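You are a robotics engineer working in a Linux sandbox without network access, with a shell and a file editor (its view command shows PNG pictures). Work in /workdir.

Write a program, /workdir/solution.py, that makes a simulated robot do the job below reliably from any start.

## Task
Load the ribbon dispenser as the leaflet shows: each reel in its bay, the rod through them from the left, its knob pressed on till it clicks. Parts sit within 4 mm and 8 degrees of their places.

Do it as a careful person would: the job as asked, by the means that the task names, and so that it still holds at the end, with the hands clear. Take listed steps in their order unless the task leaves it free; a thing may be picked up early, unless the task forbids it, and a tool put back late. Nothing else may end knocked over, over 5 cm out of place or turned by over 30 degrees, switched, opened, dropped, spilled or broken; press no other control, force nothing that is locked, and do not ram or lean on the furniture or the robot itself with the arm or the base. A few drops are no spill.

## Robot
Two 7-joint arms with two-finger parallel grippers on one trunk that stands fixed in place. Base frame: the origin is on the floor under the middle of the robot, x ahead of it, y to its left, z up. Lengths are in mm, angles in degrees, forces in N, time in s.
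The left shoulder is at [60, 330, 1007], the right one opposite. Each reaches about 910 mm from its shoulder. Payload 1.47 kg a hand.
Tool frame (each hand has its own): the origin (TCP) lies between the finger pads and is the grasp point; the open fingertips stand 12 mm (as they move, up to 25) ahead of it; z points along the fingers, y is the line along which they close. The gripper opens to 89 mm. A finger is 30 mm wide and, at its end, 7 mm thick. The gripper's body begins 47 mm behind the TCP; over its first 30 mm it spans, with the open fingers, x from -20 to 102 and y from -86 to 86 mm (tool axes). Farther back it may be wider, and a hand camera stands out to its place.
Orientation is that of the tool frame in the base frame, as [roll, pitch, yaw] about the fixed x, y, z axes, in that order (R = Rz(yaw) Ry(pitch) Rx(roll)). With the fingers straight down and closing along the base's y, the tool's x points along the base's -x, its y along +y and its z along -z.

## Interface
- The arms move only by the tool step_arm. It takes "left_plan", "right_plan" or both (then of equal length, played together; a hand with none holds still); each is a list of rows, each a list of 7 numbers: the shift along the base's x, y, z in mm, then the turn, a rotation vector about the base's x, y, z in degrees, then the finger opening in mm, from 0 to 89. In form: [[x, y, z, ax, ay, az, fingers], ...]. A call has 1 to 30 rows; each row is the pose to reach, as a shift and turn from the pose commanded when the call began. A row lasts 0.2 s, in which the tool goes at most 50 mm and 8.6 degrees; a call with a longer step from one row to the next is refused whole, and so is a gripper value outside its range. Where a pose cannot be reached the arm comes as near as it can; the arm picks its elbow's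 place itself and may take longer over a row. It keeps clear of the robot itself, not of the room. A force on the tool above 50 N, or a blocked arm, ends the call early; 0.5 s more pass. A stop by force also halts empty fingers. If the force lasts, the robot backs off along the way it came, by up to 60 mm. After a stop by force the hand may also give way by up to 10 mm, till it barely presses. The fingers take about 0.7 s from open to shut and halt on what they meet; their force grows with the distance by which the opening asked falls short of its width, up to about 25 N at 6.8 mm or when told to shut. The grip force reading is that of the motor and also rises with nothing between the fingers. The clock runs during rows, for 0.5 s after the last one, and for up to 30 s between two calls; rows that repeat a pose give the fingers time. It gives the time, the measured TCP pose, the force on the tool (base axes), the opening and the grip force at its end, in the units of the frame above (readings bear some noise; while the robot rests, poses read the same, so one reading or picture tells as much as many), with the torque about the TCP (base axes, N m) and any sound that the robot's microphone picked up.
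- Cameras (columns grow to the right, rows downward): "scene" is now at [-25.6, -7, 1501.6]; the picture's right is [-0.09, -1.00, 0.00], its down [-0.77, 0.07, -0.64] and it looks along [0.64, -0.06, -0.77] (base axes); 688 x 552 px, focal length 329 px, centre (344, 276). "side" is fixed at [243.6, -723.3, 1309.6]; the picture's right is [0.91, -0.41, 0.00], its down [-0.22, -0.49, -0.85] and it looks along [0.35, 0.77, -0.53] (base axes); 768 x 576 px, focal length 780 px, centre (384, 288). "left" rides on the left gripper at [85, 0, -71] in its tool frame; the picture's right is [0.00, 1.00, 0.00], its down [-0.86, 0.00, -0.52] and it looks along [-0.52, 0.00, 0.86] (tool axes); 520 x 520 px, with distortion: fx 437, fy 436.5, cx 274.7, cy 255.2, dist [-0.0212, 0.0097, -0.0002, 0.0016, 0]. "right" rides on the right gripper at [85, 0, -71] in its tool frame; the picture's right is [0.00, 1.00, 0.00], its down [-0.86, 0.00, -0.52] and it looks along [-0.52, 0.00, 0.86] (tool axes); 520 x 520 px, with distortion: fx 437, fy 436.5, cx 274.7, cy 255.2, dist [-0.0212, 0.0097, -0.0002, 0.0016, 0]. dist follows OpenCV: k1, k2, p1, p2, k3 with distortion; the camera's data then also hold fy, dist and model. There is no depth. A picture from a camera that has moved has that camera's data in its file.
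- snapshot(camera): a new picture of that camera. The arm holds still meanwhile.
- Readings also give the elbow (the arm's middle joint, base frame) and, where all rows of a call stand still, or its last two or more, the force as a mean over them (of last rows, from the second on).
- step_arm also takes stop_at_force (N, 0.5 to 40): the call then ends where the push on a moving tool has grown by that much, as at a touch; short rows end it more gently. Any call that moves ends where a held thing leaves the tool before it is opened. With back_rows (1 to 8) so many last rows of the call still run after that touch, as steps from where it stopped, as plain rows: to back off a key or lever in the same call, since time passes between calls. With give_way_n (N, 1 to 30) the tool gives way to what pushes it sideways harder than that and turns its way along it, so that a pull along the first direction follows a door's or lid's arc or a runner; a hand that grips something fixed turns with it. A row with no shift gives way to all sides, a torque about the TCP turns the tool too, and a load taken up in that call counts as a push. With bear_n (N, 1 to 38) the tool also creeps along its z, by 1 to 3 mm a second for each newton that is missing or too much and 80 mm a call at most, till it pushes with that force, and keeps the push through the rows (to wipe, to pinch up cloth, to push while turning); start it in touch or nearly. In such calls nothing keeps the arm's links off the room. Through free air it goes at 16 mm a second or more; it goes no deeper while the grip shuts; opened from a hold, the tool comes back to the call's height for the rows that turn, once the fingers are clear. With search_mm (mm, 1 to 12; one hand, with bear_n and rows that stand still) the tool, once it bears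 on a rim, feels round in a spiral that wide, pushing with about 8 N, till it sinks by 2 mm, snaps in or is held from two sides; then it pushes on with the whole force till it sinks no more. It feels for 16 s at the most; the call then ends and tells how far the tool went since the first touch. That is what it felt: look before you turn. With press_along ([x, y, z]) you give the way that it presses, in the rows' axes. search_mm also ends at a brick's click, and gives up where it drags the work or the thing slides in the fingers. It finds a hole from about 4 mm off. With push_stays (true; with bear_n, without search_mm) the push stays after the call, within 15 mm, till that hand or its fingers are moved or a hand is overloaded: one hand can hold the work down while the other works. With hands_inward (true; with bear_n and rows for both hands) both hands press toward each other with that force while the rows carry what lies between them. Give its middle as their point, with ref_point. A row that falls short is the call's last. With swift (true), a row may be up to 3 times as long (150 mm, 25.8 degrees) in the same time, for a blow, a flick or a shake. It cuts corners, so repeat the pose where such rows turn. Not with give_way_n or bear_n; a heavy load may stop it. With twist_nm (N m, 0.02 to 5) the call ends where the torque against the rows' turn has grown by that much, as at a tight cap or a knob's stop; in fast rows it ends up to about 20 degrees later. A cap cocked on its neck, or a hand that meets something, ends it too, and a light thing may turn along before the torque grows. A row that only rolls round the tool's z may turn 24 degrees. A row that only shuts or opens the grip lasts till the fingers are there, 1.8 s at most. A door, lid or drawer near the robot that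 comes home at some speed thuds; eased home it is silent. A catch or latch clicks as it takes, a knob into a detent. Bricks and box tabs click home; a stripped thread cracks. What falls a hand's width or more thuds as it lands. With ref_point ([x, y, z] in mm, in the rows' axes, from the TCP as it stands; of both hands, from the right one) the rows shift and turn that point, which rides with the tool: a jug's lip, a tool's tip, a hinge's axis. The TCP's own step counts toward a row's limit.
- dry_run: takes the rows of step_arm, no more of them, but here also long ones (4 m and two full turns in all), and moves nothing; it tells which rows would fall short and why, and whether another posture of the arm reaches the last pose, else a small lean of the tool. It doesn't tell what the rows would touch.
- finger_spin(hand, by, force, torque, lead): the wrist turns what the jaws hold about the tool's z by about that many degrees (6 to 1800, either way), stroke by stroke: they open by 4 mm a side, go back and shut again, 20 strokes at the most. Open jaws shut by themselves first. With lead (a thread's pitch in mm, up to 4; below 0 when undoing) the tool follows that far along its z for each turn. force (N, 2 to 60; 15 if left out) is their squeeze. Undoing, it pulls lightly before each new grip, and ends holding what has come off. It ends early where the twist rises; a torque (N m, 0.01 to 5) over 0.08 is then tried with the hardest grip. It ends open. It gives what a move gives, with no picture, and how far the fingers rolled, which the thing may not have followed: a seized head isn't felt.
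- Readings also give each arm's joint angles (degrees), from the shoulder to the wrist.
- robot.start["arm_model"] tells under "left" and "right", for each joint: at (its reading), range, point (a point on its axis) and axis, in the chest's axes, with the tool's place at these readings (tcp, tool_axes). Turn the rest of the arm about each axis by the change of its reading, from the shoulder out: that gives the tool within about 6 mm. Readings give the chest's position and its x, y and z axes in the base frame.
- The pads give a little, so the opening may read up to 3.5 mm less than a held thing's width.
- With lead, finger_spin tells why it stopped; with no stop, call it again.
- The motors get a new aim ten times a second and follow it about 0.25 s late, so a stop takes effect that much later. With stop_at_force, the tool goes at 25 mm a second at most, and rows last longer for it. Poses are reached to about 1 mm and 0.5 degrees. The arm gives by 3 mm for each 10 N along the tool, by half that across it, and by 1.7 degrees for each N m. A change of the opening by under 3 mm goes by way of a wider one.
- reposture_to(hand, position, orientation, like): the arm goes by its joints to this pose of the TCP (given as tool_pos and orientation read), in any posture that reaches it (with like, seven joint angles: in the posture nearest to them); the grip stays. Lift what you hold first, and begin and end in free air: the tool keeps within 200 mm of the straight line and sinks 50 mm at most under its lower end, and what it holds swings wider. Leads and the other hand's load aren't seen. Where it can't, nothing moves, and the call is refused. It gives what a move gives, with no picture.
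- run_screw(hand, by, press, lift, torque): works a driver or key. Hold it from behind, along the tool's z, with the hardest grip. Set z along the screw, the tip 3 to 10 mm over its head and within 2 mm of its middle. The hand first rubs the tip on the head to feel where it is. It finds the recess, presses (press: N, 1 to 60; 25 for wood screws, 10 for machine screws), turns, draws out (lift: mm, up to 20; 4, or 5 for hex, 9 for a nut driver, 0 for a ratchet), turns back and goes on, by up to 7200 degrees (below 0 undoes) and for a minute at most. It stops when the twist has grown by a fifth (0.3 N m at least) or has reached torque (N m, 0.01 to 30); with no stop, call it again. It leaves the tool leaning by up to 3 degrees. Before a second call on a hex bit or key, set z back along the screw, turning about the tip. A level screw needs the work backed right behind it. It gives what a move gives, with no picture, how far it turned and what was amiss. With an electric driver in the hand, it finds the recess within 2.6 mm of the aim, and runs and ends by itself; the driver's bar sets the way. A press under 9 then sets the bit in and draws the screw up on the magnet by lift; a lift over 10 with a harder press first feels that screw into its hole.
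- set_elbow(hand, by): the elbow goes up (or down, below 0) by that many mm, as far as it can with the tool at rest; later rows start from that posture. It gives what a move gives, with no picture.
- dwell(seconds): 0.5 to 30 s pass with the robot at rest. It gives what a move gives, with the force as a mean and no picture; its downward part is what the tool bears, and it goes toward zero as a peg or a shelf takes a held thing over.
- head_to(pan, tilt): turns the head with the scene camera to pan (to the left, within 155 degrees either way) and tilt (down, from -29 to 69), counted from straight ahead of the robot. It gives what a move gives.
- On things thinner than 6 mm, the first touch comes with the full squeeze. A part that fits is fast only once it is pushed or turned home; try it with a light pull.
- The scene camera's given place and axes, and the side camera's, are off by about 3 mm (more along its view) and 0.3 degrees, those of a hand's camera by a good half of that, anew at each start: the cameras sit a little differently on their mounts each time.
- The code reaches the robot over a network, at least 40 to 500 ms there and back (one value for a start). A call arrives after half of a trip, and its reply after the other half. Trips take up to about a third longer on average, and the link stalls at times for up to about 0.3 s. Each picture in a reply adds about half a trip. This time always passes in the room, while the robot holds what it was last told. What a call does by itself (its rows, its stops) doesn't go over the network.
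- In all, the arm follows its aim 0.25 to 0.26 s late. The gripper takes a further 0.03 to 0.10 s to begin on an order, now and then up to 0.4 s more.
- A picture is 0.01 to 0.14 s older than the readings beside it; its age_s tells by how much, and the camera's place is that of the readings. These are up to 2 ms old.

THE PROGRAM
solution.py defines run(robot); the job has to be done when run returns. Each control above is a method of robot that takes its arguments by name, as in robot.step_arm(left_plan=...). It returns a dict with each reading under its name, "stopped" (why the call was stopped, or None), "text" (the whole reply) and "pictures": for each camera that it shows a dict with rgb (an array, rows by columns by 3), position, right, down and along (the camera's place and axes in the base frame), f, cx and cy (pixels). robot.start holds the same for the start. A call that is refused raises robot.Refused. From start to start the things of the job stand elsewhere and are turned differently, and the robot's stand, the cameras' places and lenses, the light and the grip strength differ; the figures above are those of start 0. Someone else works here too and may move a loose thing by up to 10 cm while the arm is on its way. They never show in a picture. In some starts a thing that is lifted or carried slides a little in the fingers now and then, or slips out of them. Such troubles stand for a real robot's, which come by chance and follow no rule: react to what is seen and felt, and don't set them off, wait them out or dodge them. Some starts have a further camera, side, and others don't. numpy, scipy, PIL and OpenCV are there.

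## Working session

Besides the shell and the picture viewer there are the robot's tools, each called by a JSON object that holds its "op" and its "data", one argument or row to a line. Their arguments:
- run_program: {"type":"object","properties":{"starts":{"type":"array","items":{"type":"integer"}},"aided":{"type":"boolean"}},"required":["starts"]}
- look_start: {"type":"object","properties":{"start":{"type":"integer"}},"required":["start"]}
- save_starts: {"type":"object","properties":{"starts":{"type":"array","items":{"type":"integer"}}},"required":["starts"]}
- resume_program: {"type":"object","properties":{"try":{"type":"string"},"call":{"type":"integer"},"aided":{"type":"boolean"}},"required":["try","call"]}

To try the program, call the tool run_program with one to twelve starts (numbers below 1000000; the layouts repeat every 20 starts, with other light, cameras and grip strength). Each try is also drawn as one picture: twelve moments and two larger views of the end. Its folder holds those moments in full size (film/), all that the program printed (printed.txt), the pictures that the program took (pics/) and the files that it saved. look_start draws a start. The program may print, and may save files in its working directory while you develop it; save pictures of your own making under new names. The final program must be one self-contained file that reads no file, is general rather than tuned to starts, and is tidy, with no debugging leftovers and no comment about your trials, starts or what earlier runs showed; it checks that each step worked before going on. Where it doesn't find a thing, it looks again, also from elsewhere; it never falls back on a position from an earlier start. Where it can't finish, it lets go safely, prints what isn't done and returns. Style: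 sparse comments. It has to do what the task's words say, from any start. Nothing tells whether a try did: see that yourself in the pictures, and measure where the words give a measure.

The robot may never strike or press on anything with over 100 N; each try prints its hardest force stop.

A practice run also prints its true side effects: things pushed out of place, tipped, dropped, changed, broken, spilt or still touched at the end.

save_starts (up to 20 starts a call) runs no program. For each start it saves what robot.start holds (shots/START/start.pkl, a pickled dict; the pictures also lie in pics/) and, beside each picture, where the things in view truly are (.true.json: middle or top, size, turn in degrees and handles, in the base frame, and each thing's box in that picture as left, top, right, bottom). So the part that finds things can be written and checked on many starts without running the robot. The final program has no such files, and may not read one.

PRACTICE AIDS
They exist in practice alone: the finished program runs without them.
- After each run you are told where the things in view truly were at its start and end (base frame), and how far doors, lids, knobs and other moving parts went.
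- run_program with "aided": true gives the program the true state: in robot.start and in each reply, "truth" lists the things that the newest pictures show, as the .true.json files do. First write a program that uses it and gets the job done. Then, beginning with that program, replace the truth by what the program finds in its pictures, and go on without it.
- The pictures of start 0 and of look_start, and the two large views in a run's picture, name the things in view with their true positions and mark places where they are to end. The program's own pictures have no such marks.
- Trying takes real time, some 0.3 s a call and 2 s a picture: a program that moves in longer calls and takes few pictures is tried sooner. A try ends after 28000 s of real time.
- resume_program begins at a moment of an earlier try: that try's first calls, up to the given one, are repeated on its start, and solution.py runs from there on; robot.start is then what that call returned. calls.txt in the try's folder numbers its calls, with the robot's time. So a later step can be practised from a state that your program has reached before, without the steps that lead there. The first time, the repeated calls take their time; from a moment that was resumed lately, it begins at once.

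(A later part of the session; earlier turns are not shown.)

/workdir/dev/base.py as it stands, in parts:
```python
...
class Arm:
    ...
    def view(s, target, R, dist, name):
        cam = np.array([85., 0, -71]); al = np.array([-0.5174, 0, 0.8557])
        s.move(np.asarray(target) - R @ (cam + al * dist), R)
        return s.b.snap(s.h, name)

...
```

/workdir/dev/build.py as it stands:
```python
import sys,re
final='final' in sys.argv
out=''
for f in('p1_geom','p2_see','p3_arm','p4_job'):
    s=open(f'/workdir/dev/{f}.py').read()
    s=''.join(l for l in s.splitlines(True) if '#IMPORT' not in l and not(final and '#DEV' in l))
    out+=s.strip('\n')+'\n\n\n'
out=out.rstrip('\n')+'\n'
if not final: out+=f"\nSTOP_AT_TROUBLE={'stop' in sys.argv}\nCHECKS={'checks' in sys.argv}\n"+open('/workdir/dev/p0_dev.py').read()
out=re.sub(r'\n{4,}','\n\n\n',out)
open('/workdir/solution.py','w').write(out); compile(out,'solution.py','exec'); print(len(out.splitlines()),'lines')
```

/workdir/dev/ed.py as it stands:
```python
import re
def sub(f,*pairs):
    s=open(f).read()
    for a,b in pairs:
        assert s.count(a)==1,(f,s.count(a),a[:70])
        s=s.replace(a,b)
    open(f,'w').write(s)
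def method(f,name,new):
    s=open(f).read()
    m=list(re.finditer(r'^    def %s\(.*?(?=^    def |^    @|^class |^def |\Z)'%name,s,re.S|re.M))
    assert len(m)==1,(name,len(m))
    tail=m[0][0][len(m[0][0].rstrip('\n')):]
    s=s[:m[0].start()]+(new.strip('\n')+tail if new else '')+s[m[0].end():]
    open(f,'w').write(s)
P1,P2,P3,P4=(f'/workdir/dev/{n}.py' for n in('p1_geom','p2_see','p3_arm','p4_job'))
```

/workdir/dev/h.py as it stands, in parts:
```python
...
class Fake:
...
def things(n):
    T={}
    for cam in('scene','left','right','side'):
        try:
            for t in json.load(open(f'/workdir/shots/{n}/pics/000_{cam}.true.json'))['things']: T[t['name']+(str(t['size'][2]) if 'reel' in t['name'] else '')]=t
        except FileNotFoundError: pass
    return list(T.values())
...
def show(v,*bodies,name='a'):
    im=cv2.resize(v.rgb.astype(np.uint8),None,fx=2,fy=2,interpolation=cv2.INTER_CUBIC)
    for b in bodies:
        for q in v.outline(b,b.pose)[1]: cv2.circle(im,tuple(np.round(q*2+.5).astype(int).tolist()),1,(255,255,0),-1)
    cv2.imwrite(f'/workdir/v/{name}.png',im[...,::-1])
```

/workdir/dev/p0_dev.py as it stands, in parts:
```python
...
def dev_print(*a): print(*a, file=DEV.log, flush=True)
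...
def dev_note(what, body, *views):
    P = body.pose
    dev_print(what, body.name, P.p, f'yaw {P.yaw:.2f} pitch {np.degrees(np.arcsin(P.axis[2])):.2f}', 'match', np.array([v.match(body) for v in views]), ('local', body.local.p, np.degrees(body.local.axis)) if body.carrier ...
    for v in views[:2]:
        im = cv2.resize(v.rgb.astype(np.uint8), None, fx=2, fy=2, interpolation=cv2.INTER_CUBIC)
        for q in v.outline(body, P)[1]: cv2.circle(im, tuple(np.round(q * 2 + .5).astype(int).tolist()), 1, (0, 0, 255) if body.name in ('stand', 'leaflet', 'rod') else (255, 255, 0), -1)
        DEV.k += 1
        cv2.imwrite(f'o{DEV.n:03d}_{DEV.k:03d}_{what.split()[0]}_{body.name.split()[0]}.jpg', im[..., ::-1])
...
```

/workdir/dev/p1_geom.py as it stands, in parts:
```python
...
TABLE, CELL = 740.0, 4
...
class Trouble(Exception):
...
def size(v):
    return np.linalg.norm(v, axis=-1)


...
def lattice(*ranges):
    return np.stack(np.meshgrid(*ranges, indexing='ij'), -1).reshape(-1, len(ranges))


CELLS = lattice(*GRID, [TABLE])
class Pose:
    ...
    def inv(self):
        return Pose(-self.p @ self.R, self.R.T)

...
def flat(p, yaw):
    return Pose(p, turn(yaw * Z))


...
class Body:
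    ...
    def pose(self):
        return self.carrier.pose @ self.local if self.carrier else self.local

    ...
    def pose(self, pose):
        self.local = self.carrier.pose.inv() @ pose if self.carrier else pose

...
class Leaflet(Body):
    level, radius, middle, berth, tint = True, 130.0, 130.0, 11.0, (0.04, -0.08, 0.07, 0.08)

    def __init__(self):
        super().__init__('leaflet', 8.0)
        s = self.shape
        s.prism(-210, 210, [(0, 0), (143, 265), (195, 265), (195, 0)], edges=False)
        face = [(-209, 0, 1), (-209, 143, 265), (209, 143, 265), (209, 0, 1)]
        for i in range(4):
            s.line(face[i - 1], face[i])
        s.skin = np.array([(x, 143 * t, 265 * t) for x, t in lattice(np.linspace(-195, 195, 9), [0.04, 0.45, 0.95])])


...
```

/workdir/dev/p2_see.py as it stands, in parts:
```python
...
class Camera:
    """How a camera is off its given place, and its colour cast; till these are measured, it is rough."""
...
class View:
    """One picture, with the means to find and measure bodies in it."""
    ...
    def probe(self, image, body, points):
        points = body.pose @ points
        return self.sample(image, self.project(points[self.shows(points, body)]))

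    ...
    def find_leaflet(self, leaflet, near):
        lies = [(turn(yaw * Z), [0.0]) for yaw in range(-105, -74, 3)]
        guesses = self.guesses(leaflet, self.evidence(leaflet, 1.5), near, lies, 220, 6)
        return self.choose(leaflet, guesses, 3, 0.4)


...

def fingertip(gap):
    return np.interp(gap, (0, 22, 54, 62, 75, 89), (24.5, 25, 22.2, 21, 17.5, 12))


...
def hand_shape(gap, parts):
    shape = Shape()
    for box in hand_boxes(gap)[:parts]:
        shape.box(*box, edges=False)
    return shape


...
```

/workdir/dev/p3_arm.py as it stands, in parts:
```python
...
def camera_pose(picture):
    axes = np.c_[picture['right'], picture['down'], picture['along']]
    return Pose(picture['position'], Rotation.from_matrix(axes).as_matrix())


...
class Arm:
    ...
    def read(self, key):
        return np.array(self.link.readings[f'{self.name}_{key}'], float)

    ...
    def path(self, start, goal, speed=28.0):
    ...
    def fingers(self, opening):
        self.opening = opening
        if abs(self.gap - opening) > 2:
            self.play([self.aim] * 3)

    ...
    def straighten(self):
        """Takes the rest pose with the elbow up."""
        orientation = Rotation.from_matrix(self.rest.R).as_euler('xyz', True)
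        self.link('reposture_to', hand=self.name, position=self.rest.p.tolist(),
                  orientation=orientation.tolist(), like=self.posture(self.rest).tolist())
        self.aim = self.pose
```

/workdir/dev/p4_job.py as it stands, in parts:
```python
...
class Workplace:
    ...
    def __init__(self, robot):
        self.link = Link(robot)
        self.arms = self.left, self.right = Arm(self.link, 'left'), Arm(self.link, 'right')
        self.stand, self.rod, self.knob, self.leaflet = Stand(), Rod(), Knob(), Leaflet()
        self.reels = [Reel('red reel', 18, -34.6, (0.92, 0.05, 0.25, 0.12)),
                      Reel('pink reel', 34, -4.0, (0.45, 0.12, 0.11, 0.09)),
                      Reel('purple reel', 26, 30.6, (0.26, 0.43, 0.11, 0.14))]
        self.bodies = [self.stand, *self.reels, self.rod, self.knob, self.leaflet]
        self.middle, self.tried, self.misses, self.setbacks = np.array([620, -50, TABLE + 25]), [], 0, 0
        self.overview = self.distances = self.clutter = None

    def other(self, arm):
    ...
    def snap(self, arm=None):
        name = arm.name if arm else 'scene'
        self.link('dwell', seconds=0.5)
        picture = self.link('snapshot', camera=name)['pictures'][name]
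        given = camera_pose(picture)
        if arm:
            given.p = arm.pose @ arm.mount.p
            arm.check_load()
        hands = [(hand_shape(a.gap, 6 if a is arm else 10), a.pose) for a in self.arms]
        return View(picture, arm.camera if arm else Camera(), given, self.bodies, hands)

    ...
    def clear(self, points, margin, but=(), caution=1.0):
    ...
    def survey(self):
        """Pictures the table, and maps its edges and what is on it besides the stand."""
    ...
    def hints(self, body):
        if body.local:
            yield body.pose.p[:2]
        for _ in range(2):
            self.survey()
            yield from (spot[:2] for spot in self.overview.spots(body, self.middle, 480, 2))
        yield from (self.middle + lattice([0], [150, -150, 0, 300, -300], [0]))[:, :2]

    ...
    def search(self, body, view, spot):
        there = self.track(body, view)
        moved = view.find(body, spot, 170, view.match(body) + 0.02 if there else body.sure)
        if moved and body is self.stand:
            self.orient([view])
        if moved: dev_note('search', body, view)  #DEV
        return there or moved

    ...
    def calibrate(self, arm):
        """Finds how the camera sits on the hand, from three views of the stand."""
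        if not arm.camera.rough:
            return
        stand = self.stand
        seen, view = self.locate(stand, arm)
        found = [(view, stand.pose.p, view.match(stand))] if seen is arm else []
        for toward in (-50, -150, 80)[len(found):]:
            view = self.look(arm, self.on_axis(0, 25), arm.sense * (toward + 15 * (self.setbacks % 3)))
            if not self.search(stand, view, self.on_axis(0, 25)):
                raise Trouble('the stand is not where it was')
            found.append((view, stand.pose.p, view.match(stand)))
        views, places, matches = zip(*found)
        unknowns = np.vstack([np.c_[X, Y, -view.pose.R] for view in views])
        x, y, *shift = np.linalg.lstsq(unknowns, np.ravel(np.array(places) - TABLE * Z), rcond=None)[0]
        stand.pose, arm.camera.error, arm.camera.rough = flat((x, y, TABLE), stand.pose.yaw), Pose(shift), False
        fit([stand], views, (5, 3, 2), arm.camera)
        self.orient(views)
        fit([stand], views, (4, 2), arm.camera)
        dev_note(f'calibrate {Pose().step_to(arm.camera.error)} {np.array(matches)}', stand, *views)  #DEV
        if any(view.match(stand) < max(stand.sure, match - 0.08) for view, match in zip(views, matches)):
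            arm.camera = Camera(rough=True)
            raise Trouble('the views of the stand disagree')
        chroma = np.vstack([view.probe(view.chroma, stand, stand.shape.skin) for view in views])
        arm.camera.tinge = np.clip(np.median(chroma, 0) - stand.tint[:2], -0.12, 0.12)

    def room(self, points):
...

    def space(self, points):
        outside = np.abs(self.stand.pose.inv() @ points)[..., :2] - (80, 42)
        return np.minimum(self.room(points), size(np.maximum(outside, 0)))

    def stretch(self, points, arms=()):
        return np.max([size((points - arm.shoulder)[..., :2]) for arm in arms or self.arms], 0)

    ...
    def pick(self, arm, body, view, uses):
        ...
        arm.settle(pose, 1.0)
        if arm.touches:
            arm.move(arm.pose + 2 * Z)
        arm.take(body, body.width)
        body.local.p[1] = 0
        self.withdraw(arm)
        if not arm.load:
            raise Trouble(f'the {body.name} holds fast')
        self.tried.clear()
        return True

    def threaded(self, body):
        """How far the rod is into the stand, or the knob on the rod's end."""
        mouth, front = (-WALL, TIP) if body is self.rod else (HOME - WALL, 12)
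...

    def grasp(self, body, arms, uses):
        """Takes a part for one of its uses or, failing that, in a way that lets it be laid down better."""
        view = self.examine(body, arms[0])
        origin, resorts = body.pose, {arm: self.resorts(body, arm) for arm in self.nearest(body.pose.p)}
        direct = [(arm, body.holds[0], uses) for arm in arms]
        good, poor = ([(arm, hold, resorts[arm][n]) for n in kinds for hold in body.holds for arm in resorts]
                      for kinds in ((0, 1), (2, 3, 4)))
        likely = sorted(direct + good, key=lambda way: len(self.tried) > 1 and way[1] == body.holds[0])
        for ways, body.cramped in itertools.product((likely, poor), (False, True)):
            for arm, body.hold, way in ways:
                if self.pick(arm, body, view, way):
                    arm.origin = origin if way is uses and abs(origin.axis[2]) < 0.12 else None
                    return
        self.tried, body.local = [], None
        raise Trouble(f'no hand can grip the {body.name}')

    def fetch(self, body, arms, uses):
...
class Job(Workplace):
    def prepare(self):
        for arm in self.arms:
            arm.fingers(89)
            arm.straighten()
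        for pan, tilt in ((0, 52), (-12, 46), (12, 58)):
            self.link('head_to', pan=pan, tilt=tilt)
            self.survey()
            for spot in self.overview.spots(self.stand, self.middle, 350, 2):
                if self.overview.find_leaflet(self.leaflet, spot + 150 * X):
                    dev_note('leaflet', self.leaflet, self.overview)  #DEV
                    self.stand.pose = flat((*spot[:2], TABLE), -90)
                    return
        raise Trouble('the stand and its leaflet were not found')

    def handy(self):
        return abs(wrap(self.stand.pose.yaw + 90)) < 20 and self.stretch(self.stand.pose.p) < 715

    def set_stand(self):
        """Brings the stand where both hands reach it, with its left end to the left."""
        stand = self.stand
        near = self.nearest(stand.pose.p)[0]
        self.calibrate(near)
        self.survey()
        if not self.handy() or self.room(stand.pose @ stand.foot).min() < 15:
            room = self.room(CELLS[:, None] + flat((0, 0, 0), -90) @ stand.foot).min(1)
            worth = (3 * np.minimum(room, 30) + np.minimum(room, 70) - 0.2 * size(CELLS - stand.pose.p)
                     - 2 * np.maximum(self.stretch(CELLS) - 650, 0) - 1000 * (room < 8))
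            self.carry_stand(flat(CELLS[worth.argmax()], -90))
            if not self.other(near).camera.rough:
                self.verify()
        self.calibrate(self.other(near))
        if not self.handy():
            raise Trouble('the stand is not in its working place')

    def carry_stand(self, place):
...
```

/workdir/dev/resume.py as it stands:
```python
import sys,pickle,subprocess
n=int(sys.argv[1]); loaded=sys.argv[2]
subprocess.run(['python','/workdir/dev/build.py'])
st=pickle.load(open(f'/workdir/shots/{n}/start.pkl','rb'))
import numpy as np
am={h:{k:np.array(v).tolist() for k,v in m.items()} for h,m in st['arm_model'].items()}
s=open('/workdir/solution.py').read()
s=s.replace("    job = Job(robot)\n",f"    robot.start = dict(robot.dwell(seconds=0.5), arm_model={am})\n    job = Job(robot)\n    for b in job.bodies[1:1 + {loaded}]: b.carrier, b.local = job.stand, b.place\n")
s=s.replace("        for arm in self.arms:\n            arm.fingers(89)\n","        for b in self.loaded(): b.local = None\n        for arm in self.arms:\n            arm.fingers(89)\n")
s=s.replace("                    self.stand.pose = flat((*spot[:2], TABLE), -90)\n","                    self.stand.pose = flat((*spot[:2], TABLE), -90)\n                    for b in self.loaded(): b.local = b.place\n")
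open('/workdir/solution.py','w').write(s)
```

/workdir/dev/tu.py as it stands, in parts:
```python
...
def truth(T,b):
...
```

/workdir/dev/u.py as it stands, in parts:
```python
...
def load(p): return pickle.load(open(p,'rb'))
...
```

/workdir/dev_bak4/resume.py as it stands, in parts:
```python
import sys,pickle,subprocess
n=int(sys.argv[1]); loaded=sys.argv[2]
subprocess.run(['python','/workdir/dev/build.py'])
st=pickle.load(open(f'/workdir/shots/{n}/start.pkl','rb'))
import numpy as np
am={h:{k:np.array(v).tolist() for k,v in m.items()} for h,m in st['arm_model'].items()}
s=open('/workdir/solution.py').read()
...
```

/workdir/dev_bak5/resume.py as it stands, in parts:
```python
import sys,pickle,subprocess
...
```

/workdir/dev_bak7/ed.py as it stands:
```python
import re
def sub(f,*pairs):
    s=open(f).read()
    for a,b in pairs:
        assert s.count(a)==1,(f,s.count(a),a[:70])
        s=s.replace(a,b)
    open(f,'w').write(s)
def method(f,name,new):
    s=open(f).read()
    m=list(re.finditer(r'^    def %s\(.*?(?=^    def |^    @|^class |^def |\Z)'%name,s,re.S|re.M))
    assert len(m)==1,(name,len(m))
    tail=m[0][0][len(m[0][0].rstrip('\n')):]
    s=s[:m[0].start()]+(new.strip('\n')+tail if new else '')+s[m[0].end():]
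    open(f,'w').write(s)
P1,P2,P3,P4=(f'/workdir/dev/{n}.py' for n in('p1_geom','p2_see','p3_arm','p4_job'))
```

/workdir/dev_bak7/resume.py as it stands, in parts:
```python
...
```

```bash
cd /workdir/dev; cat > /tmp/e.py <<'E'
import sys; sys.path.insert(0,'/workdir/dev')
from ed import *
sub(P2,('''def fingertip(gap):''','''def balance(body, views):
    """Measures the colour cast of a camera on a body that its views show."""
    camera = views[0].camera
    chroma = np.vstack([view.probe(view.chroma, body, body.shape.skin) for view in views])
    camera.tinge = np.clip(camera.tinge + np.median(chroma, 0) - body.tint[:2], -0.12, 0.12)


def fingertip(gap):'''))
sub(P4,
('''        self.overview = self.distances = self.clutter = None
''','''        self.head_camera, self.overview, self.distances, self.clutter = Camera(), None, None, None
'''),
('arm.camera if arm else Camera(), given','arm.camera if arm else self.head_camera, given'),
('''        chroma = np.vstack([view.probe(view.chroma, stand, stand.shape.skin) for view in views])
        arm.camera.tinge = np.clip(np.median(chroma, 0) - stand.tint[:2], -0.12, 0.12)
''','''        balance(stand, views)
'''),
('''        if body.local:
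            yield body.pose.p[:2]
        for _ in range(2):
            self.survey()
            yield from (spot[:2] for spot in self.overview.spots(body, self.middle, 480, 2))
''','''        """Where to look for a body: its last place, patches of its colour on the table, then all along it."""
        if body.local:
            yield body.pose.p[:2]
        around = lattice(*[range(-80, 81, 20)] * 2, [0])
        for _ in range(2):
            self.survey()
            spots = self.overview.spots(body, self.middle, 480, 6)
            yield from [spot[:2] for spot in spots if self.room(spot + around).any()][:2]
'''),
('''    def space(self, points):
        outside = np.abs(self.stand.pose.inv() @ points)[..., :2] - (80, 42)
        return np.minimum(self.room(points), size(np.maximum(outside, 0)))
''','''    def off_stand(self, points):
        return size(np.maximum(np.abs(self.stand.pose.inv() @ points)[..., :2] - (80, 42), 0))

    def space(self, points):
        return np.minimum(self.room(points), self.off_stand(points))
'''),
('''        self.tried, body.local = [], None
        raise Trouble(f'no hand can grip the {body.name}')
''','''        self.tried.clear()
        self.make_room(body)
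        body.local = None
        raise Trouble(f'no hand can grip the {body.name}')
'''),
('''            room = self.room(CELLS[:, None] + flat((0, 0, 0), -90) @ stand.foot).min(1)
            worth = (3 * np.minimum(room, 30) + np.minimum(room, 70) - 0.2 * size(CELLS - stand.pose.p)
                     - 2 * np.maximum(self.stretch(CELLS) - 650, 0) - 1000 * (room < 8))
            self.carry_stand(flat(CELLS[worth.argmax()], -90))
''','''            self.carry_stand(self.stand_place())
'''),
)
s=open(P4).read()
import re
m=re.search(r'^    def carry_stand\(.*?(?=^    def )',s,re.S|re.M); carry=m[0]
s=s.replace(carry,'')
new='''    def stand_place(self, gaps=np.inf):
        """A roomy place for the stand within reach; gaps tells for each cell how far off a stray part would be."""
        room = self.room(CELLS[:, None] + flat((0, 0, 0), -90) @ self.stand.foot).min(1)
        spare = np.minimum(room, gaps - 20)
        worth = (3 * np.minimum(spare, 30) + np.minimum(spare, 70) - 0.2 * size(CELLS - self.stand.pose.p)
                 - 2 * np.maximum(self.stretch(CELLS) - 650, 0) - 1000 * (room < 8))
        return flat(CELLS[worth.argmax()], -90)

'''+carry+'''    def make_room(self, body):
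        """Moves the stand away from a part that lies on the table close beside it."""
        points = body.pose @ body.shape.skin
        gaps, gap = self.off_stand(points + (self.stand.pose.p - CELLS)[:, None]).min(1), self.off_stand(points).min()
        if gap < 30 and (body.pose @ body.shape.corners)[:, 2].min() < TABLE + 6:
            place = self.stand_place(gaps)
            dev_print('make_room', gap, place.p - self.stand.pose.p, gaps[size(CELLS - place.p).argmin()])  #DEV
            if gaps[size(CELLS - place.p).argmin()] > gap + 10:
                self.carry_stand(place)

'''
s=s.replace('    def grasp(self',new+'    def grasp(self')
open(P4,'w').write(s)
method(P4,'prepare','''
    def prepare(self):
        for arm in self.arms:
            arm.fingers(89)
            arm.straighten()
        for pan, tilt in ((0, 52), (-12, 46), (12, 58)):
            self.link('head_to', pan=pan, tilt=tilt)
            self.survey()
            spots = self.overview.spots(self.stand, self.middle, 350, 2) + [self.middle]
            if any(self.overview.find_leaflet(self.leaflet, spot + 150 * X) for spot in spots):
                dev_note('leaflet', self.leaflet, self.overview)  #DEV
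                balance(self.leaflet, [self.overview])
                self.survey()
                spots = self.overview.spots(self.stand, self.leaflet.pose.p, 350, 1)
                if spots:
                    self.stand.pose = flat((*spots[0][:2], TABLE), -90)
                    return
        raise Trouble('the stand and its leaflet were not found')
''')
E
python /tmp/e.py; cat > t30.py <<'E'
from h import *
from tu import truth
from multiprocessing import Pool
runs=pickle.load(open('/workdir/v/firsts.pkl','rb'))
def one(a):
    n,cast=a
    f=runs[n]; p=json.load(open(f[:-3]+'json')); p['rgb']=np.clip(cv2.imread(f)[...,::-1]*np.exp([cast,0,-cast]),0,255)
    j=Job(Fake(n%20)); T=things(n%20)
    hands=[(hand_shape(89,10),a.rest) for a in j.arms]
    j.snap=lambda arm=None:View(p,j.head_camera,camera_pose(p),j.bodies,hands)
    j.park=lambda arm:None; j.link=lambda *a,**k:None
    for a in j.arms: a.fingers=lambda g:None; a.straighten=lambda:None
    st=truth(T,j.stand)
    try: j.prepare()
    except Trouble as t: return n,cast,str(t)
    err=size((j.stand.pose.p-st.p)[:2]); j.stand.local=st; j.survey()
    pl=j.stand_place(); room=j.room(pl@j.stand.foot).min()
    hs=[]
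    for b in j.bodies[1:-1]:
        t=truth(T,b); H=list(j.hints(b))[:-5]; H=H[:len(H)//2]
        d=[size(h-(t.p+(63*t.axis if b is j.rod else 0))[:2]) for h in H]
        hs.append('/'.join(str(round(x)) for x in d) or '-')
    return n,cast,round(err),j.head_camera.tinge.round(2),round(room),hs
if __name__=='__main__':
    np.set_printoptions(precision=2)
    A=[(n,0) for n in sorted(runs)]+[(n,0.05) for n in (5000,4,12,18,63,2000,2010,3007,5010,5007,5008)]+[(n,-0.05) for n in (14,28,1043,1056,2002,4013,5004,5019)]
    for r in Pool(2).map(one,A): print(*r)
E
time python t30.py
```

```text
0 0 23 [0.01 0.  ] 52 ['7', '10', '5', '70/615', '1']
1 0 14 [-0.02  0.01] 70 ['18/54', '15/111', '14', '73/638', '3']
2 0 10 [ 0.01 -0.07] 72 ['15', '15', '16', '70/172', '5']
3 0 16 [0.01 0.02] 32 ['32', '29', '29', '62/488', '19']
4 0 25 [ 0.06 -0.03] 69 ['22', '18', '20', '73/165', '6']
5 0 16 [0.03 0.  ] 28 ['19', '22/113', '22', '65/213', '10']
6 0 21 [ 0.04 -0.01] 52 ['14', '14', '16', '62/662', '5']
7 0 15 [-0.01 -0.02] 72 ['15', '16', '18', '67/630', '4']
8 0 12 [-0.03  0.03] 52 ['25', '26', '27', '74/167', '12']
9 0 18 [-0.02  0.05] 76 ['21', '19', '18', '71/515', '10']
10 0 26 [-0.04 -0.01] 32 ['19', '20', '18', '63/569', '4']
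11 0 22 [-0.    0.06] 72 ['17', '20', '19', '76/454', '15']
12 0 25 [ 0.06 -0.06] 31 ['19', '19', '19', '62/625', '4']
13 0 19 [ 0.03 -0.02] 48 ['18', '19', '19', '71/591', '11']
14 0 23 [-0.04  0.07] 52 ['15', '15/107', '15', '71/163', '5']
15 0 28 [0. 0.] 72 ['18', '14/113', '17', '72/628', '6']
16 0 12 [-0.02  0.04] 32 ['19', '16/109', '19', '70/417', '11']
17 0 23 [ 0.02 -0.02] 72 ['15', '15', '11', '66/509', '2']
18 0 29 [ 0.05 -0.06] 30 ['16', '16', '16', '76/463', '9']
19 0 15 [0.01 0.05] 32 ['19', '23', '21', '69/227', '8']
20 0 14 [ 0.03 -0.01] 48 ['16', '13/114', '15', '67/618', '11']
21 0 17 [-0.  0.] 72 ['19', '14/113', '18', '67/635', '5']
24 0 13 [-0.02 -0.02] 68 ['19', '24', '20', '72/166', '9']
27 0 18 [-0.04  0.03] 72 ['15', '15', '15', '74/135', '9']
28 0 22 [-0.04  0.07] 32 ['23', '24', '21', '63/254', '6']
33 0 31 [-0.01  0.03] 56 ['8', '9', '8', '66/458', '8']
34 0 23 [-0.01 -0.01] 56 ['20', '18', '17', '76/644', '10']
35 0 22 [-0.   -0.02] 72 ['10', '10/107', '7', '67/464', '3']
36 0 17 [ 0.01 -0.02] 32 ['21', '17/114', '20', '76/152', '8']
39 0 18 [-0.02  0.04] 32 ['26', '28', '28', '72/578', '16']
63 0 31 [ 0.05 -0.02] 32 ['15', '16', '16', '57/484', '7']
79 0 22 [ 0.02 -0.  ] 32 ['20', '18', '21', '63/471', '8']
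1042 0 7 [ 0.   -0.02] 73 ['29', '27', '30', '70/611', '15']
1043 0 9 [-0.04  0.02] 32 ['27', '29', '26', '73/478', '19']
1044 0 16 [-0.01  0.01] 64 ['24', '27/114', '22', '74/669', '13']
1045 0 16 [-0.02  0.01] 28 ['19', '18', '20', '61/213', '2']
1046 0 14 [-0.03  0.05] 56 ['22', '20', '18', '70/649', '2']
1047 0 23 [0.01 0.  ] 72 ['16', '16', '16', '74/134', '10']
1048 0 26 [-0.05  0.03] 56 ['22', '24', '23', '72/474', '8']
1053 0 20 [-0.02  0.07] 52 ['14', '15/109', '15', '73/455', '7']
1054 0 17 [ 0.01 -0.01] 52 ['19', '16/111', '20', '66/654', '7']
1055 0 16 [-0.02  0.05] 72 ['19', '17', '13', '71/630', '6']
1056 0 18 [-0.06  0.02] 33 ['17', '13', '14', '71/163', '5']
1059 0 22 [ 0.   -0.02] 32 ['24', '20', '19', '66/181', '8']
2000 0 7 [ 0.05 -0.05] 52 ['15', '14/118', '16', '74/611', '9']
2001 0 17 [-0.03  0.04] 71 ['14', '13/103', '11', '69/481', '5']
2002 0 14 [-0.03  0.06] 72 ['16', '16', '13', '73/604', '9']
2003 0 27 [ 0.02 -0.02] 32 ['17', '15', '15', '67/184', '5']
2004 0 29 [ 0.03 -0.02] 68 ['16', '15/109', '15', '58/165', '8']
2005 0 15 [-0.01 -0.01] 28 ['18', '19', '22', '61/431', '6']
2006 0 26 [ 0.03 -0.06] 56 ['17', '16', '17', '72/148', '5']
2007 0 11 [-0.01  0.02] 72 ['20', '22', '21', '81/621', '13']
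2008 0 16 [0.04 0.02] 52 ['21', '25', '23', '71/175', '11']
2009 0 30 [0.01 0.02] 76 ['15', '12/109', '14', '62/185', '2']
2010 0 28 [ 0.06 -0.03] 32 ['17', '14', '17', '61/215', '7']
2011 0 32 [ 0.02 -0.01] 72 ['14', '15/115', '18', '67/168', '5']
2012 0 26 [-0.02 -0.02] 29 ['25', '25', '28', '57/395', '9']
2013 0 26 [ 0.03 -0.01] 51 ['16', '19/117', '19', '68/592', '8']
2014 0 34 [-0.01  0.  ] 56 ['14', '12/104', '11', '71/650', '5']
2015 0 29 [-0.01  0.  ] 72 ['18', '17/108', '13', '72/462', '9']
2016 0 12 [ 0.04 -0.04] 32 ['30', '24/119', '30', '71/153', '19']
2017 0 25 [-0.05  0.02] 69 ['19', '18/108', '19', '68/462', '4']
2018 0 24 [-0.01  0.  ] 28 ['16', '18', '16', '75/161', '12']
2019 0 32 [-0.03  0.06] 32 ['15', '14', '13', '67/236', '3']
3000 0 11 [-0.01  0.01] 52 ['9', '8', '7', '67/618', '6']
3001 0 24 [ 0.01 -0.02] 70 ['10', '9/106', '9', '59/118', '4']
3002 0 6 [-0.02  0.01] 72 ['16', '20/106', '18', '70/600', '10']
3003 0 17 [0.02 0.01] 32 ['14', '18', '19', '67/476', '8']
3004 0 27 [ 0.01 -0.01] 68 ['15', '17', '16', '72/661', '3']
3005 0 8 [-0.02 -0.02] 28 ['29', '27', '29', '59/389', '11']
3006 0 17 [0.01 0.01] 48 ['23', '22', '27', '68/663', '14']
3007 0 15 [ 0.05 -0.08] 72 ['21', '23', '22', '72/454', '10']
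3008 0 19 [-0.02  0.05] 60 ['18', '19', '15', '67/610', '2']
3009 0 22 [ 0.02 -0.01] 74 ['25', '21/115', '23', '72/616', '9']
4001 0 19 [-0.01 -0.02] 72 ['12', '10/103', '8', '65/118', '3']
4002 0 15 [ 0.02 -0.06] 72 ['14', '17/106', '13', '63/613', '4']
4003 0 26 [-0.02  0.01] 32 ['11', '15', '12', '63/480', '2']
4004 0 25 [-0.01  0.  ] 68 ['15', '16', '16', '78/519', '12']
4005 0 13 [ 0.01 -0.04] 28 ['20', '21/114', '21', '69/217', '12']
4006 0 16 [-0.01 -0.  ] 56 ['18', '19', '20', '73/656', '6']
4007 0 19 [0.03 0.01] 72 ['16', '16/110', '14', '65/133', '5']
4008 0 7 [ 0.03 -0.07] 52 ['30', '27', '29', '79/610', '16']
4009 0 27 [0.01 0.02] 78 ['18', '15/112', '16', '72/520', '7']
4010 0 18 [-0.01 -0.  ] 32 ['25', '27', '25', '72/221', '14']
4011 0 18 [-0.02 -0.01] 72 ['23', '21', '17', '69/458', '8']
4013 0 9 [-0.06  0.08] 48 ['29', '27', '33', '75/183', '17']
5000 0 6 [ 0.08 -0.05] 52 ['14', '13', '16', '77/610', '13']
5001 0 14 [-0.02 -0.02] 72 ['13', '11/107', '12', '69/119', '2']
5002 0 10 [ 0.01 -0.03] 72 ['16', '19', '21', '72/456', '8']
5003 0 12 [-0.02  0.02] 32 ['28', '29', '30', '65/487', '19']
5004 0 22 [-0.06  0.06] 68 ['20', '20', '23', '74/166', '8']
5005 0 8 [-0.01  0.01] 30 ['25', '24', '23', '59/209', '7']
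5006 0 16 [ 0.03 -0.07] 56 ['19', '16', '17', '69/407', '7']
5007 0 31 [ 0.04 -0.07] 72 ['9', '11', '6', '65/627', '3']
5008 0 18 [ 0.05 -0.03] 52 ['24', '27', '27', '67/477', '10']
5009 0 20 [ 0.03 -0.05] 80 ['18', '18', '19', '63/626', '7']
5010 0 32 [ 0.05 -0.04] 30 ['17', '14/108', '15', '68/435', '5']
5011 0 35 [ 0.04 -0.03] 72 ['9', '8', '12', '63/167', '3']
5012 0 23 [-0.    0.02] 28 ['32', '31', '32', '63/628', '10']
5013 0 16 [0.03 0.02] 51 ['16', '17', '17', '74/180', '8']
5014 0 30 [ 0.01 -0.03] 60 ['13', '12/102', '10', '74/448', '4']
5015 0 15 [-0.04  0.03] 70 ['21', '15/108', '16', '72/122', '8']
5016 0 13 [0.   0.05] 32 ['17', '15', '18', '74/163', '11']
5017 0 31 [ 0.03 -0.01] 72 ['17', '16', '11', '71/623', '3']
5018 0 18 [ 0. -0.] 28 ['18', '12/105', '15', '71/475', '7']
5019 0 24 [-0.08  0.03] 32 ['24', '23', '22', '77/462', '11']
5000 0.05 6 [ 0.12 -0.1 ] 52 ['14', '13', '16', '77/610', '13']
4 0.05 25 [ 0.11 -0.08] 69 ['22', '18', '20', '73/165', '6']
12 0.05 the stand and its leaflet were not found
18 0.05 the stand and its leaflet were not found
63 0.05 24 [ 0.1  -0.07] 32 ['15', '16', '16', '57/484', '7']
2000 0.05 4 [ 0.1 -0.1] 52 ['15', '14/118', '16', '74/611', '9']
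2010 0.05 28 [ 0.1  -0.08] 32 ['17', '14', '17', '61/215', '7']
3007 0.05 the stand and its leaflet were not found
5010 0.05 32 [ 0.09 -0.08] 32 ['12', '14/108', '15', '68/435', '5']
5007 0.05 the stand and its leaflet were not found
5008 0.05 18 [ 0.09 -0.07] 52 ['24', '27', '27', '67/477', '10']
14 -0.05 the stand and its leaflet were not found
28 -0.05 22 [-0.09  0.08] 32 ['23', '19', '21', '262/337', '7']
1043 -0.05 9 [-0.08  0.07] 30 ['27', '29', '26', '73/478', '19']
1056 -0.05 18 [-0.1   0.06] 33 ['17', '13', '14', '71/163', '5']
2002 -0.05 10 [-0.07  0.1 ] 72 ['16', '16', '13', '73/604', '9']
4013 -0.05 the stand and its leaflet were not found
5004 -0.05 the stand and its leaflet were not found
5019 -0.05 the stand and its leaflet were not found
real	6m53.863s
user	12m59.785s
sys	0m6.995s
```

```bash
cd /workdir/dev; python - <<'E'
from ed import *
sub(P1,('(0.04, -0.08, 0.07, 0.08)','(0.04, -0.08, 0.1, 0.12)'))
E
cat > t31.py <<'E'
from h import *
from tu import truth
from multiprocessing import Pool
runs=pickle.load(open('/workdir/v/firsts.pkl','rb'))
OLD={r[0]:r for r in pickle.load(open('/workdir/v/tinge.pkl','rb'))}
def one(a):
    n,cast=a
    f=runs[n]; p=json.load(open(f[:-3]+'json')); p['rgb']=np.clip(cv2.imread(f)[...,::-1]*np.exp([cast,0,-cast]),0,255)
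    j=Job(Fake(n%20)); T=things(n%20)
    hands=[(hand_shape(89,10),a.rest) for a in j.arms]
    j.snap=lambda arm=None:View(p,j.head_camera,camera_pose(p),j.bodies,hands)
    j.park=lambda arm:None; j.link=lambda *a,**k:None
    for a in j.arms: a.fingers=lambda g:None; a.straighten=lambda:None
    st=truth(T,j.stand); lf=truth(T,j.leaflet)
    try: j.prepare()
    except Trouble as t: return n,cast,str(t)
    err=size((j.stand.pose.p-st.p)[:2])
    return n,cast,round(err),(j.leaflet.pose.p[:2]-OLD[n][5]).round(),(j.leaflet.pose.p-lf.p)[:2].round() if lf else None
if __name__=='__main__':
    A=[(n,0) for n in sorted(runs)]+[(n,0.05) for n in (5000,4,12,18,63,2000,2010,3007,5010,5007,5008)]+[(n,-0.05) for n in (14,28,1043,1056,2002,4013,5004,5019)]
    for r in Pool(2).map(one,A): print(*r,end=' | ')
E
time python t31.py
```

```text
0 0 23 [0. 0.] None | 1 0 14 [0. 0.] [-3.  3.] | 2 0 10 [ 0. -0.] None | 3 0 16 [0. 0.] None | 4 0 25 [0. 0.] None | 5 0 16 [0. 0.] None | 6 0 21 [0. 0.] None | 7 0 15 [0. 0.] [ 9. -1.] | 8 0 12 [ 0. -0.] None | 9 0 18 [0. 0.] [10.  4.] | 10 0 26 [0. 0.] None | 11 0 22 [0. 0.] None | 12 0 25 [-0. -0.] [7. 1.] | 13 0 19 [0. 0.] None | 14 0 23 [-0.  0.] None | 15 0 28 [0. 0.] [1. 2.] | 16 0 12 [0. 0.] None | 17 0 23 [0. 0.] [-1.  0.] | 18 0 29 [-0. -0.] None | 19 0 15 [0. 0.] None | 20 0 14 [ 0. -0.] None | 21 0 17 [0. 0.] [ 9. -0.] | 24 0 13 [0. 0.] None | 27 0 18 [0. 0.] [13.  5.] | 28 0 22 [-0.  0.] None | 33 0 31 [-0. -0.] None | 34 0 23 [-0. -0.] None | 35 0 22 [ 0. -0.] [ 2. -2.] | 36 0 17 [0. 0.] None | 39 0 18 [0. 0.] None | 63 0 31 [ 0. -0.] None | 79 0 22 [0. 0.] None | 1042 0 7 [ 0. -0.] None | 1043 0 9 [0. 0.] None | 1044 0 16 [0. 0.] None | 1045 0 16 [0. 0.] None | 1046 0 14 [ 0. -0.] None | 1047 0 23 [-0. -0.] [11.  4.] | 1048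 0 26 [-0.  0.] None | 1053 0 20 [0. 0.] None | 1054 0 17 [0. 0.] None | 1055 0 16 [-0.  0.] [11. -1.] | 1056 0 18 [ 0. -0.] None | 1059 0 22 [0. 0.] None | 2000 0 7 [-0. -0.] None | 2001 0 17 [0. 0.] [2. 3.] | 2002 0 14 [0. 0.] None | 2003 0 27 [-0. -0.] None | 2004 0 29 [ 0. -0.] None | 2005 0 15 [0. 0.] None | 2006 0 26 [0. 0.] None | 2007 0 11 [0. 0.] [15. 10.] | 2008 0 16 [0. 0.] None | 2009 0 30 [0. 0.] [ 0. -1.] | 2010 0 28 [0. 0.] None | 2011 0 32 [0. 0.] None | 2012 0 26 [0. 0.] [11. -3.] | 2013 0 26 [-0.  0.] None | 2014 0 34 [0. 0.] None | 2015 0 29 [0. 0.] [9. 2.] | 2016 0 12 [-0.  0.] None | 2017 0 25 [-0.  0.] [7. 3.] | 2018 0 24 [0. 0.] None | 2019 0 32 [-0. -0.] None | 3000 0 11 [0. 0.] None | 3001 0 24 [0. 0.] [ 2. -6.] | 3002 0 6 [0. 0.] None | 3003 0 17 [0. 0.] None | 3004 0 27 [0. 0.] None | 3005 0 8 [-0.  0.] None | 3006 0 17 [0. 0.] None | 3007 0 15 [0. 0.] [11.  7.] | 3008 0 19 [0. 0.] None | 3009 0 22 [0. 0.] [10.  9.] | 4001 0 19 [0. 0.] [ 3. -3.] | 4002 0 15 [-0. -0.] None | 4003 0 26 [0. 0.] None | 4004 0 25 [0. 0.] None | 4005 0 13 [0. 0.] None | 4006 0 16 [-0.  7.] None | 4007 0 19 [ 0. -0.] [ 6. -1.] | 4008 0 7 [0. 0.] None | 4009 0 27 [0. 0.] [5. 6.] | 4010 0 18 [0. 0.] None | 4011 0 18 [0. 0.] None | 4013 0 9 [0. 0.] None | 5000 0 6 [0. 0.] None | 5001 0 14 [0. 0.] [-2. -0.] | 5002 0 10 [0. 0.] None | 5003 0 12 [0. 0.] None | 5004 0 22 [0. 0.] None | 5005 0 8 [0. 0.] None | 5006 0 16 [ 0. -0.] None | 5007 0 31 [0. 0.] [-0.  0.] | 5008 0 18 [0. 0.] None | 5009 0 20 [ 0. -0.] [ 9. -2.] | 5010 0 32 [0. 0.] None | 5011 0 35 [0. 0.] None | 5012 0 23 [0. 0.] [18. -5.] | 5013 0 16 [0. 0.] None | 5014 0 30 [-0.  0.] None | 5015 0 15 [0. 0.] [15. -3.] | 5016 0 13 [0. 0.] None | 5017 0 31 [-0. -0.] [-0.  3.] | 5018 0 18 [0. 0.] None | 5019 0 24 [ 0.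 -0.] None | 5000 0.05 6 [ 0. -0.] None | 4 0.05 25 [0. 0.] None | 12 0.05 25 [ 0. -0.] [7. 1.] | 18 0.05 29 [ 0. -0.] None | 63 0.05 24 [ 0. -0.] None | 2000 0.05 4 [-0. -0.] None | 2010 0.05 28 [-0. -0.] None | 3007 0.05 15 [-0. -0.] [11.  7.] | 5010 0.05 32 [ 0. -0.] None | 5007 0.05 31 [-0. -0.] [-0.  0.] | 5008 0.05 18 [-0. -0.] None | 14 -0.05 23 [0. 0.] None | 28 -0.05 22 [0. 0.] None | 1043 -0.05 9 [ 0. -0.] None | 1056 -0.05 18 [ 0. -0.] None | 2002 -0.05 10 [0. 0.] None | 4013 -0.05 9 [ 0. -0.] None | 5004 -0.05 22 [ 0. -0.] None | 5019 -0.05 24 [ 0. -0.] None | 
real	2m11.786s
user	3m47.768s
sys	0m2.685s
```

```bash
cd /workdir; python - <<'E'
s=open('dev/resume.py').read()
s=s.replace('''"                    self.stand.pose = flat((*spot[:2], TABLE), -90)\\n","                    self.stand.pose = flat((*spot[:2], TABLE), -90)\\n''','''"                    self.stand.pose = flat((*spots[0][:2], TABLE), -90)\\n","                    self.stand.pose = flat((*spots[0][:2], TABLE), -90)\\n''')
open('dev/resume.py','w').write(s)
E
python dev/resume.py 5 4; grep -n "b.local = b.place" solution.py; tail -5 runs/034_start5005/calls.txt
```

```text
1673 lines
1366:                    for b in self.loaded(): b.local = b.place
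396 1083.0 s step_arm
397 1084.3 s dwell
398 1084.6 s snapshot
399 1116.2 s step_arm
400 1121.4 s step_arm
```

{"op": "resume_program", "data": {
  "try": "034_start5005",
  "call": 400,
  "aided": true
}}

```text
start 5005: the program ran to its end; ended at 1938 s after 371 calls; force stops 0; side effects: none; picture: runs/035_start5005/film.png
truly, at the start (base frame, mm): ribbon dispenser stand middle [628.0, -166.0, 774.0], turned -122.0 degrees; satin ribbon reel middle [652.0, -305.0, 777.0], turned -180.0 degrees; satin ribbon reel middle [583.0, -305.0, 777.0], turned -180.0 degrees; satin ribbon reel middle [709.0, -305.0, 777.0], turned -180.0 degrees; dispenser rod middle [593.0, 96.0, 766.0], turned -46.0 degrees; rod knob middle [655.0, 63.0, 764.0], turned 99.0 degrees; rod rest middle [621.0, 98.0, 753.0], turned -78.0 degrees; spool cradle middle [640.0, -305.0, 752.0], turned 0.0 degrees; letter peg middle [470.0, 430.0, 767.0], turned -90.0 degrees; letter peg middle [525.0, 430.0, 767.0], turned -90.0 degrees; leaflet middle [844.0, -95.0, 873.0], turned -90.0 degrees; letter rack middle [525.0, 430.0, 750.0], turned -90.0 degrees; letter peg middle [580.0, 430.0, 767.0], turned -90.0 degrees
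truly, at the end (base frame, mm): ribbon dispenser stand middle [588.0, -187.0, 774.0], turned -90.0 degrees; satin ribbon reel middle [589.0, -152.0, 788.0], turned 3.0 degrees; satin ribbon reel middle [580.0, -214.0, 807.0], turned 32.0 degrees; satin ribbon reel middle [711.0, -307.0, 777.0], turned -90.0 degrees; dispenser rod middle [625.0, 236.0, 748.0], turned 76.0 degrees; rod knob middle [655.0, 63.0, 764.0], turned 9.0 degrees; letter peg middle [470.0, 430.0, 767.0], turned -90.0 degrees; letter peg middle [525.0, 430.0, 767.0], turned -90.0 degrees; letter rack middle [525.0, 430.0, 750.0], turned -90.0 degrees; letter peg middle [580.0, 430.0, 767.0], turned -90.0 degrees; peg holder middle [525.0, 615.0, 758.0], turned -90.0 degrees; stamp handle middle [625.0, 615.0, 790.0], turned -90.0 degrees; spool cradle middle [641.0, -306.0, 752.0], turned 0.0 degrees; handle rest middle [625.0, 615.0, 749.0], turned -90.0 degrees
While setting the stand: the stand is not where it was.
While setting the stand: not in place: rod.
While setting the stand: the stand is not where it was.
While threading the rod: the rod does not go through.
While setting the stand: not in place: pink reel, purple reel.
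While setting the stand: the fingers met something at the stand.
While setting the stand: the fingers met something at the stand.
While setting the stand: the fingers met something at the stand.
While setting the stand: the fingers met something at the stand.
While setting the stand: the fingers met something at the stand.
While setting the stand: the fingers met something at the stand.
Stopped, since the fingers met something at the stand. Not done: setting the stand, loading the pink reel, loading the purple reel, threading the rod, pressing the knob on.
```

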